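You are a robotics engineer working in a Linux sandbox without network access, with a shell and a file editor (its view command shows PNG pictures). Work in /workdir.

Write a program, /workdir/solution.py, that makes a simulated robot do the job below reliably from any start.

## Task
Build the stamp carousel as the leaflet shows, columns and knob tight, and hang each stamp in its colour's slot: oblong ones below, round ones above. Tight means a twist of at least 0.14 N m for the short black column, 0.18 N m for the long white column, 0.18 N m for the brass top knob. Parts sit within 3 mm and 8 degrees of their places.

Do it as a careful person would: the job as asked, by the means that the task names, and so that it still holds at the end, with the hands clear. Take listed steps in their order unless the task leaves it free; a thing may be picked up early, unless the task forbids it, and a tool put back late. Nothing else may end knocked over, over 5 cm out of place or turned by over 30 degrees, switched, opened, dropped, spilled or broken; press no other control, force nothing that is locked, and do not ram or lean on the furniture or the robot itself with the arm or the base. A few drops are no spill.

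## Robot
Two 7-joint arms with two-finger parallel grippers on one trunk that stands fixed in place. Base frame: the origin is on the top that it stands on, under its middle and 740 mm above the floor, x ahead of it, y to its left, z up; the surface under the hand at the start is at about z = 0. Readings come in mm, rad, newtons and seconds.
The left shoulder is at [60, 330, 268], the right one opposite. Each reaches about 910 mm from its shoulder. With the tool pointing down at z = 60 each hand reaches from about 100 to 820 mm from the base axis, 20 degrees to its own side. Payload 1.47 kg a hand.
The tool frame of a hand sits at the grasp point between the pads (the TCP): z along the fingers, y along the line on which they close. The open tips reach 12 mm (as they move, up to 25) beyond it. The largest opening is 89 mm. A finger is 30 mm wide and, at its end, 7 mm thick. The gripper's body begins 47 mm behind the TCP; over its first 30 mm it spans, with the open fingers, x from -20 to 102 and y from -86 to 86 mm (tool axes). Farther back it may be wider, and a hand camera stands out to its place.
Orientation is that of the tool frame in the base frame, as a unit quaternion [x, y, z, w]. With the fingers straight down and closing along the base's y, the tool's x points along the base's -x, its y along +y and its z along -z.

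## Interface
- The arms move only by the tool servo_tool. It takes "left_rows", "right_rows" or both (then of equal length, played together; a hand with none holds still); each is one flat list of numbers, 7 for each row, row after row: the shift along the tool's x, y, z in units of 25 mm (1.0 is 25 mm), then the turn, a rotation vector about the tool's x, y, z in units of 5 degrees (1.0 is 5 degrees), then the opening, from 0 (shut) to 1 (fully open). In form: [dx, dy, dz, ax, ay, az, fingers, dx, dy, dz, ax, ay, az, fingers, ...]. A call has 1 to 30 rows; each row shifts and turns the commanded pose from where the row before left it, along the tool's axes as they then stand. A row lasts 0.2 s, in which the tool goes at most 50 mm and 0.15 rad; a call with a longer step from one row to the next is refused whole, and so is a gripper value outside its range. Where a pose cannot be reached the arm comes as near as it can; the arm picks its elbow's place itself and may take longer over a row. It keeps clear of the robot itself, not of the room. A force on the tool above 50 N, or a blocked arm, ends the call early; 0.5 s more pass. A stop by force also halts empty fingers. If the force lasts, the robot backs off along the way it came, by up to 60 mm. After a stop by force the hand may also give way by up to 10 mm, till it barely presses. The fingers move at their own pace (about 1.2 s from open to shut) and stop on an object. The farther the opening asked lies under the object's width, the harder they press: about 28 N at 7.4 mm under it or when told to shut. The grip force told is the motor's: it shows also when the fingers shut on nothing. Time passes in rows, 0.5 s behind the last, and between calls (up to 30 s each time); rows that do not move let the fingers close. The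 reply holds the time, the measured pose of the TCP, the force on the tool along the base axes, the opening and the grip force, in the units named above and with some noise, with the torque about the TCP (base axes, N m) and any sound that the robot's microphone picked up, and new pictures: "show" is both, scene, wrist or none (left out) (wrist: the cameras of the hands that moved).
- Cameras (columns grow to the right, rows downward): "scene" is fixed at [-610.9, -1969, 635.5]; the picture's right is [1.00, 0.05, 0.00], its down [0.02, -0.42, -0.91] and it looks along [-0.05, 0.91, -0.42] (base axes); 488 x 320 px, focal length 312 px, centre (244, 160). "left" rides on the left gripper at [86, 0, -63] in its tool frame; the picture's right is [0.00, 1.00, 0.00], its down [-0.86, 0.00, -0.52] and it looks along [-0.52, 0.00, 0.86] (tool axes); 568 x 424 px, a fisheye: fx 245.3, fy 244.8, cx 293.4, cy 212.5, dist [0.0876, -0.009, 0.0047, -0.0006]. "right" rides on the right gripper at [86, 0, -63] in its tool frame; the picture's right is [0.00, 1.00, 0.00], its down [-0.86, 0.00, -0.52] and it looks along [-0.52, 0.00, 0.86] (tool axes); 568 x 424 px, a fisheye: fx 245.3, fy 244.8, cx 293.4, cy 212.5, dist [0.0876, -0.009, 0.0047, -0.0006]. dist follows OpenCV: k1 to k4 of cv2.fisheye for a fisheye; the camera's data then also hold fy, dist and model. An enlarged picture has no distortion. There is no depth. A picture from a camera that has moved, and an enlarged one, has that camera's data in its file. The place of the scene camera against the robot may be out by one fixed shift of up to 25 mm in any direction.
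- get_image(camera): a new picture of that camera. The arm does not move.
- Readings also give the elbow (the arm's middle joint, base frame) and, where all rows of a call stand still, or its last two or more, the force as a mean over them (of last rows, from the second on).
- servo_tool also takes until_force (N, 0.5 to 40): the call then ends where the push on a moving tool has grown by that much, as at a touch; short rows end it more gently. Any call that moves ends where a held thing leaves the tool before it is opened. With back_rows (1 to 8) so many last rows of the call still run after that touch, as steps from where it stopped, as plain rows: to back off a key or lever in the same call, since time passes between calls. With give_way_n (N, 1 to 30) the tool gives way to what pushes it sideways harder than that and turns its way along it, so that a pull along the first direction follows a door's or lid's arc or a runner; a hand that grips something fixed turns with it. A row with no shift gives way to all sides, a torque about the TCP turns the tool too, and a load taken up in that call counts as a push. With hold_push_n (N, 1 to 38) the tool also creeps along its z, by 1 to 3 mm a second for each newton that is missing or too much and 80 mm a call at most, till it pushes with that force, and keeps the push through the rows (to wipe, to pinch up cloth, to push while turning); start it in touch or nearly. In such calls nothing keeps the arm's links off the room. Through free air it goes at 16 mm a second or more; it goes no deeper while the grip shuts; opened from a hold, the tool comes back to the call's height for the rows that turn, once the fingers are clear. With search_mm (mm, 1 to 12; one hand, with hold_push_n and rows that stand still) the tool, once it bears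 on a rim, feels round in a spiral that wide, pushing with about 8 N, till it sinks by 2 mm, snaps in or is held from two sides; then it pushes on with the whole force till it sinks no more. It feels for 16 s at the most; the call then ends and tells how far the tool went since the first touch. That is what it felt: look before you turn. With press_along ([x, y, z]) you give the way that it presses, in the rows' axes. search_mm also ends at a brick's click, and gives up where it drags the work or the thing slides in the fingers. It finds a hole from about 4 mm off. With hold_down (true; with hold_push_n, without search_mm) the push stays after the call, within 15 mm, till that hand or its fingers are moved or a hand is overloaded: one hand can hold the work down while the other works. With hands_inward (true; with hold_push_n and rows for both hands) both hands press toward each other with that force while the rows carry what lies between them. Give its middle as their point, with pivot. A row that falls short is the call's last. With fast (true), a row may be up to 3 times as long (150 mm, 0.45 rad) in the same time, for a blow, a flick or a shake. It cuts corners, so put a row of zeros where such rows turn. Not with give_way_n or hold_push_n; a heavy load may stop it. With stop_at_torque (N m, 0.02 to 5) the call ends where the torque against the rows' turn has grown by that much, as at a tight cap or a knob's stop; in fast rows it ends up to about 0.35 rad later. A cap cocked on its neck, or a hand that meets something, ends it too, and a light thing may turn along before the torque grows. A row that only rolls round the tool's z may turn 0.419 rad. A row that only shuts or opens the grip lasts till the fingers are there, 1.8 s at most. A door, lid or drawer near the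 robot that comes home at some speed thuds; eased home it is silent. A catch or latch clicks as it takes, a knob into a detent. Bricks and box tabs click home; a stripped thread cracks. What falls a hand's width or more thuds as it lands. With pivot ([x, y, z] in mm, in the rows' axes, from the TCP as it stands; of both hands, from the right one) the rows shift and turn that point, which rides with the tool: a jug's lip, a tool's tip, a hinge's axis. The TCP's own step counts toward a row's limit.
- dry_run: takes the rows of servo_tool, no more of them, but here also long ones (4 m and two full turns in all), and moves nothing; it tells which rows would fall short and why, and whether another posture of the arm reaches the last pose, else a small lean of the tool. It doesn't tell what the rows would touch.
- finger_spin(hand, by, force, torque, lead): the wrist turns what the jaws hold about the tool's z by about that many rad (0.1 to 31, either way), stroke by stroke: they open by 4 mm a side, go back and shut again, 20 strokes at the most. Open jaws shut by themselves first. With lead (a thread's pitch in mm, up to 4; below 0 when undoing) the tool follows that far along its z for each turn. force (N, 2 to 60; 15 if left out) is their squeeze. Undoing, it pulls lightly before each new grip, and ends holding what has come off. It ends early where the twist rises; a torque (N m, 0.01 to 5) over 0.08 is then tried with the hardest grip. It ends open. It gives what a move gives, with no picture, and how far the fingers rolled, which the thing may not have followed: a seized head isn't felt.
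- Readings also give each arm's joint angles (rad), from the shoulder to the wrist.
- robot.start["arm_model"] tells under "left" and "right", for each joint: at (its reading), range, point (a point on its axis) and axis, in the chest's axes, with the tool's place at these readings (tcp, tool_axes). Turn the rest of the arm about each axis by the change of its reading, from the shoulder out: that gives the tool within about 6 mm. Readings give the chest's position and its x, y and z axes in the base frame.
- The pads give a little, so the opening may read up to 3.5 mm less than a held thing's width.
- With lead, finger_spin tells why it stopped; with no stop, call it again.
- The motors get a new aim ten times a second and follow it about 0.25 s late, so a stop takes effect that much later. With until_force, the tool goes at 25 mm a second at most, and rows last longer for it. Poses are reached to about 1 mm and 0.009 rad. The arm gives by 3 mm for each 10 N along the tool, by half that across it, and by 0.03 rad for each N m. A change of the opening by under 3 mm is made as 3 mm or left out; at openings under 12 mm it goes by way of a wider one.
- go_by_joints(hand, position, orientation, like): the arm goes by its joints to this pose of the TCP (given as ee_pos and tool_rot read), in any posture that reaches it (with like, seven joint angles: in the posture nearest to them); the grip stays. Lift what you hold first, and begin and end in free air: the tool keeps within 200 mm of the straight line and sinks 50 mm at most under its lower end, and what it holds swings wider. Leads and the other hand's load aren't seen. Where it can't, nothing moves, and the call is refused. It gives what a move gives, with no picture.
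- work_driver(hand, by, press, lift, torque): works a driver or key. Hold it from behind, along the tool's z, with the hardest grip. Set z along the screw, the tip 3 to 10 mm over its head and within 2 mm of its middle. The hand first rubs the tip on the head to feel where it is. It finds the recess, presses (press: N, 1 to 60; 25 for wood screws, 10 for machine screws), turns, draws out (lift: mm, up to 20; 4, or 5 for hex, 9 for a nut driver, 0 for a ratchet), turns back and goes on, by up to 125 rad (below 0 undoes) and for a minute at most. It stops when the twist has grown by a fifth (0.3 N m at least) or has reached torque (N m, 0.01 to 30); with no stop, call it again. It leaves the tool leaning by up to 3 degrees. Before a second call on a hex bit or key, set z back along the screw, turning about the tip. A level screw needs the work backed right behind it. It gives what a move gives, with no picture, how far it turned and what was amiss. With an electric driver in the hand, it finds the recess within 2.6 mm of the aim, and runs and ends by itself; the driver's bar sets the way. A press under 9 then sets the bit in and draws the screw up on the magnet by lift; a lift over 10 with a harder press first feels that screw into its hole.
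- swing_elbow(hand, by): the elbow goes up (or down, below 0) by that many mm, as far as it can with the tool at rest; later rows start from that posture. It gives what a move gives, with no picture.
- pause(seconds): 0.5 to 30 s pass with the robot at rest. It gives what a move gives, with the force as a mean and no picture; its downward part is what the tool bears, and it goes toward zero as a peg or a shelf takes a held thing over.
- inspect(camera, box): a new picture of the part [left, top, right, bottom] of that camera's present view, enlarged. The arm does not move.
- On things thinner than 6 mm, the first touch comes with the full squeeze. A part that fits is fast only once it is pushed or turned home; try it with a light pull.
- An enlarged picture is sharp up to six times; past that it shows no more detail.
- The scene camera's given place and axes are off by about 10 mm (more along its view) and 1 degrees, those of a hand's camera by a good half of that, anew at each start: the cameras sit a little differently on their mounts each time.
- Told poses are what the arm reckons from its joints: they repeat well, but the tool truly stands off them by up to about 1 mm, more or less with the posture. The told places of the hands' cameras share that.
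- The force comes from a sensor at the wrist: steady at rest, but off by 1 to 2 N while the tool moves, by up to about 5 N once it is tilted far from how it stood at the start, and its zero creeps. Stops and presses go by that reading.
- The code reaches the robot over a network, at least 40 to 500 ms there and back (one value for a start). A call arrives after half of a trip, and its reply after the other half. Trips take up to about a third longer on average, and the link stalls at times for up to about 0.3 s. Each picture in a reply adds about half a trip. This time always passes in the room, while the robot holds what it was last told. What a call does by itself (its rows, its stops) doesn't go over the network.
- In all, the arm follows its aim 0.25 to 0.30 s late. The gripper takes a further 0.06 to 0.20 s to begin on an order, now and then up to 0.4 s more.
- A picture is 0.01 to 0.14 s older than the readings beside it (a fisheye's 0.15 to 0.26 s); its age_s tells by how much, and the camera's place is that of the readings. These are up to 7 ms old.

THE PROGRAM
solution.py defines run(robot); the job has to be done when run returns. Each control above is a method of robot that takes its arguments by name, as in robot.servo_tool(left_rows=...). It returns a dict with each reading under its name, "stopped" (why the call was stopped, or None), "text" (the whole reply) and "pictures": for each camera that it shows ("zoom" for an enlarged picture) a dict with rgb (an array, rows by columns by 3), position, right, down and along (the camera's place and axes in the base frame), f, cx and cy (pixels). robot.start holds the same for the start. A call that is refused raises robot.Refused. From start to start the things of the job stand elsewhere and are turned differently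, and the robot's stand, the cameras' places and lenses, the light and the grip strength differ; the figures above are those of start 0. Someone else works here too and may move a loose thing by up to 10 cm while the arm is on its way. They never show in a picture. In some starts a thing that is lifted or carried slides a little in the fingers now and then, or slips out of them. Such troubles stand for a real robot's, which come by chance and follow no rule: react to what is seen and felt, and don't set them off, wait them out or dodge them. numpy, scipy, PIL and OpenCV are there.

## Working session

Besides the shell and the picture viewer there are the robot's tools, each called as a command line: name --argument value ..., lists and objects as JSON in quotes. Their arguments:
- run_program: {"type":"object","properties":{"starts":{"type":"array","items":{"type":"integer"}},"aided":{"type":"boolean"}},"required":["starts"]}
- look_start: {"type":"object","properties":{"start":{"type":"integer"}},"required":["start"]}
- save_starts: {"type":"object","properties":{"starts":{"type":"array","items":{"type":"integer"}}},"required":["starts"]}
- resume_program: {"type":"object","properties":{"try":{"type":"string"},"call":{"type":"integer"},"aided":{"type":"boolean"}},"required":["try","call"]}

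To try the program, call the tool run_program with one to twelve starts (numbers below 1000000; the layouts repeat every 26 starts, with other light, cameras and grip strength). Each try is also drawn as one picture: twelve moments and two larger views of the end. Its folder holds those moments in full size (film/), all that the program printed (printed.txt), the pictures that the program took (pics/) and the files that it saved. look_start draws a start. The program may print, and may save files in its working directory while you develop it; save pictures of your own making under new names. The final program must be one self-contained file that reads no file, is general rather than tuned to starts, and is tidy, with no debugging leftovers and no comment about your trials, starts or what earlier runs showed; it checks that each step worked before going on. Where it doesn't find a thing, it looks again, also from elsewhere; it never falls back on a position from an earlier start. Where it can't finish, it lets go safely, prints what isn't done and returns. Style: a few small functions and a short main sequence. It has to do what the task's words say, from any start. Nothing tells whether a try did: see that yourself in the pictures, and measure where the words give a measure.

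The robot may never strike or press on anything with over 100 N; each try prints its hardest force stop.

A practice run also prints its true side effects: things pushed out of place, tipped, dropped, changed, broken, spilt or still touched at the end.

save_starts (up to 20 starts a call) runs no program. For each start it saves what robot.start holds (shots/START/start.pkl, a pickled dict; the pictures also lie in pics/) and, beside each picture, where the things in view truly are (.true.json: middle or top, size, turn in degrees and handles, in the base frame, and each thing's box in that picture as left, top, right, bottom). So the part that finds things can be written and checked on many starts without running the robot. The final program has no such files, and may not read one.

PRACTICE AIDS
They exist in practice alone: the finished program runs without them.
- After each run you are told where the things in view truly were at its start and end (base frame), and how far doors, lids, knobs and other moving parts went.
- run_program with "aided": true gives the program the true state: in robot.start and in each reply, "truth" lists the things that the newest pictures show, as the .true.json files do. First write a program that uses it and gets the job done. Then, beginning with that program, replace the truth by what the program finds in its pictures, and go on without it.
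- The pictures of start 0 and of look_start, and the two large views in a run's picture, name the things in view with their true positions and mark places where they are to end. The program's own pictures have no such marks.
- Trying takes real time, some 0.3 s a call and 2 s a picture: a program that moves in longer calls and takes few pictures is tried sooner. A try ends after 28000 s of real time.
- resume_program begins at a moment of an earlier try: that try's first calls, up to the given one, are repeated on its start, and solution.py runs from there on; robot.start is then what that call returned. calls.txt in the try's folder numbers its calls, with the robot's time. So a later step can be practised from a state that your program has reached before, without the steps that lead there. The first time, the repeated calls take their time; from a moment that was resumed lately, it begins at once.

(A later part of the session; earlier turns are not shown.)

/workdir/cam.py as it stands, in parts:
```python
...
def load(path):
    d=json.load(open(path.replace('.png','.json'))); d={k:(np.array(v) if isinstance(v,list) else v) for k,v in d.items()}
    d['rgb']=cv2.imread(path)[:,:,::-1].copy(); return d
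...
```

View /workdir/v/end083.png

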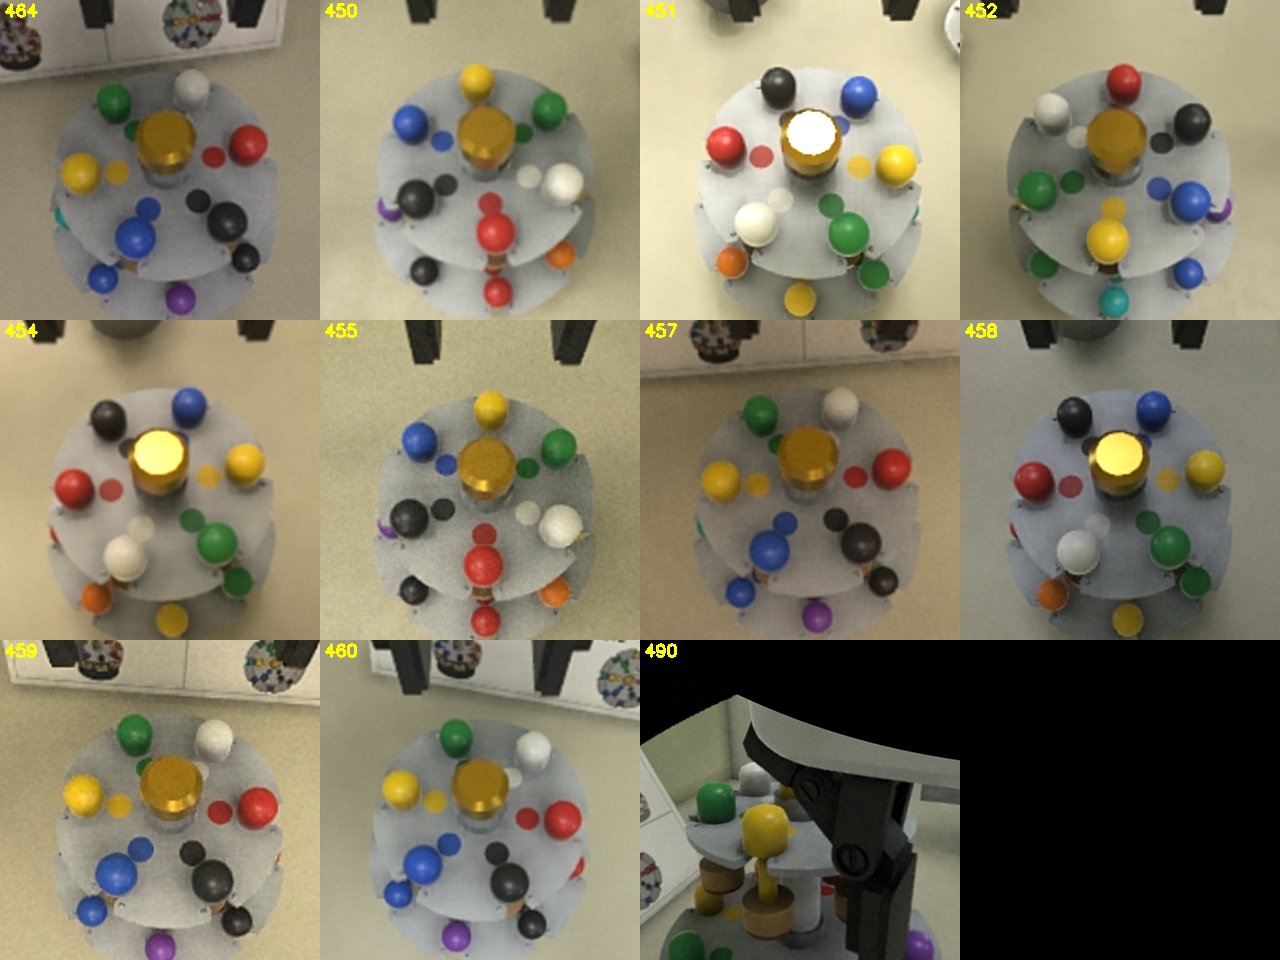

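View /workdir/runs/083_start459/film.png

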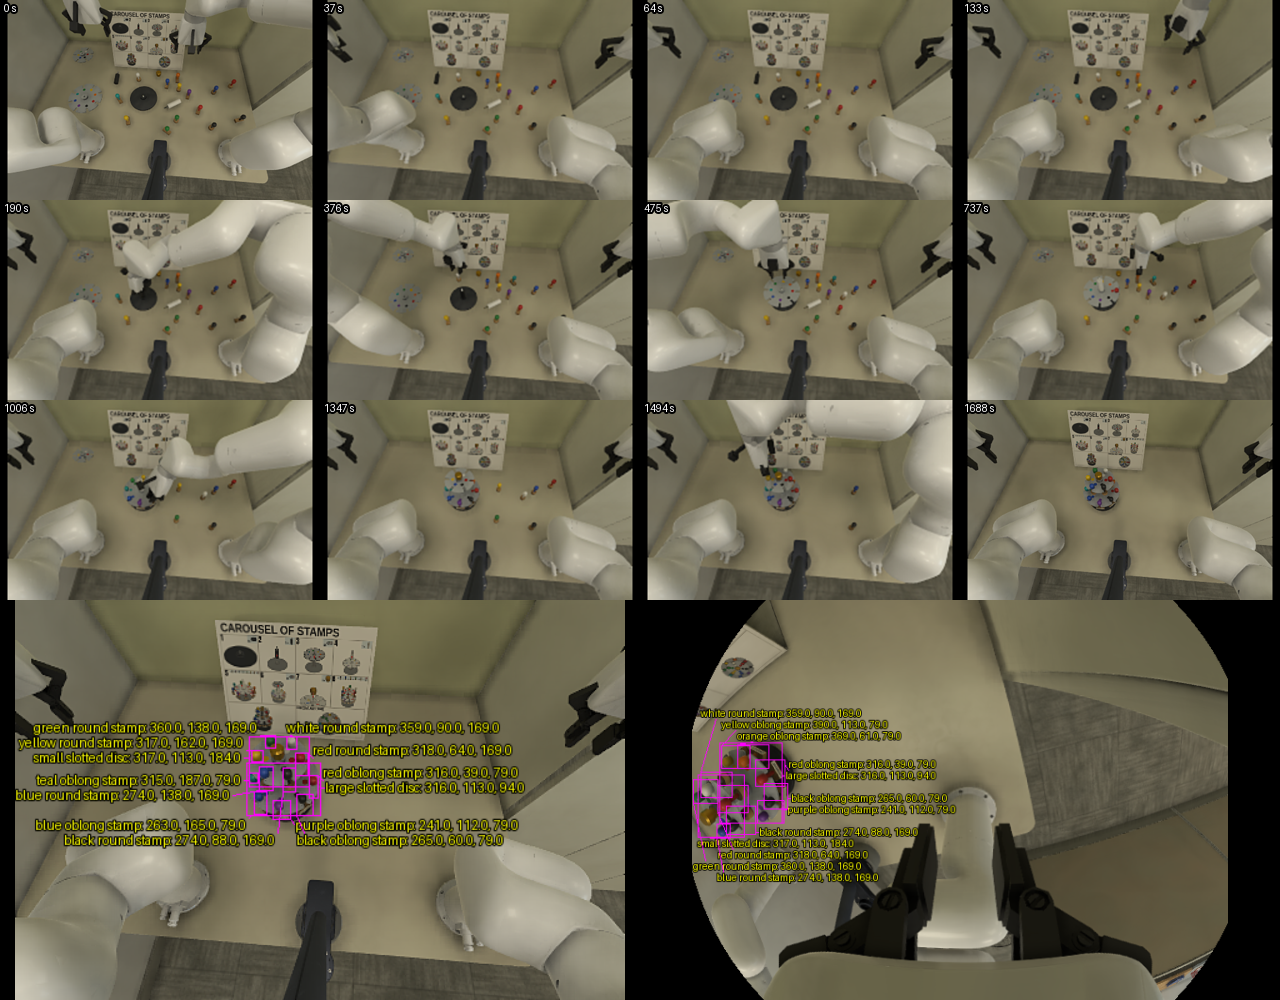

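```bash
cd /workdir && cat > t132.py <<'E'
import glob,json,cv2,numpy as np
c=np.array([316.3,113.]); a=np.radians(-89+135); out=np.array([np.cos(a),np.sin(a),0]); m=np.array([*c,85.])+74*out
def proj(d,P):
    L=(P-np.array(d['position']))@np.array([d['right'],d['down'],d['along']]).T; r=np.hypot(L[...,0],L[...,1]); th=np.arctan2(r,L[...,2]); k=d['dist']; td=th*(1+sum(k[i]*th**(2*i+2) for i in range(4)))
    return d['cx']+d.get('fx',d.get('f'))*td*L[...,0]/r, d['cy']+d['fy']*td*L[...,1]/r
c=[]
for j in sorted(glob.glob('runs/083_start459/pics/*.json'),key=lambda s:int(s.split('/')[-1].split('_')[0]))[-30:]:
    d=json.load(open(j))
    if 'dist' not in d: continue
    e=np.array(d['position']); u,w=proj(d,m)
    if 30<u<530 and 20<w<330: c.append(((e-m)@out/np.linalg.norm(e-m),j,d))
ims=[]
for s,j,d in sorted(c,key=lambda t:-t[0])[:4]:
    e=np.array(d['position']); z=(m-e)/np.linalg.norm(m-e); x=np.cross(z,[0,0,1]); x/=np.linalg.norm(x); y=np.cross(z,x)
    g=np.mgrid[-60:60:320j,-60:60:320j]; u,w=proj(d,m+g[1][...,None]*x+g[0][...,None]*y)
    im=cv2.remap(cv2.imread(glob.glob(j[:-4]+'[pj][np]g')[0]),np.float32(u),np.float32(w),cv2.INTER_CUBIC); im=cv2.convertScaleAbs(im,alpha=1.4)
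    cv2.line(im,(160,60),(160,260),(255,0,255),1); cv2.putText(im,j.split('/')[-1],(4,16),0,.55,(0,255,255),2); ims.append(im)
cv2.imwrite('v/green459.png',np.hstack(ims))
E
python3 t132.py; cmp solution.py final_083.py && echo final
```

```text
final
```

View /workdir/v/green459.png

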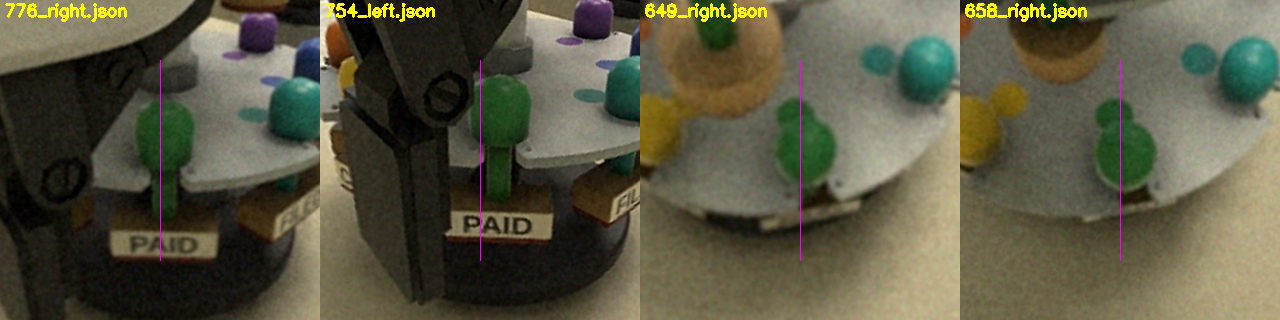

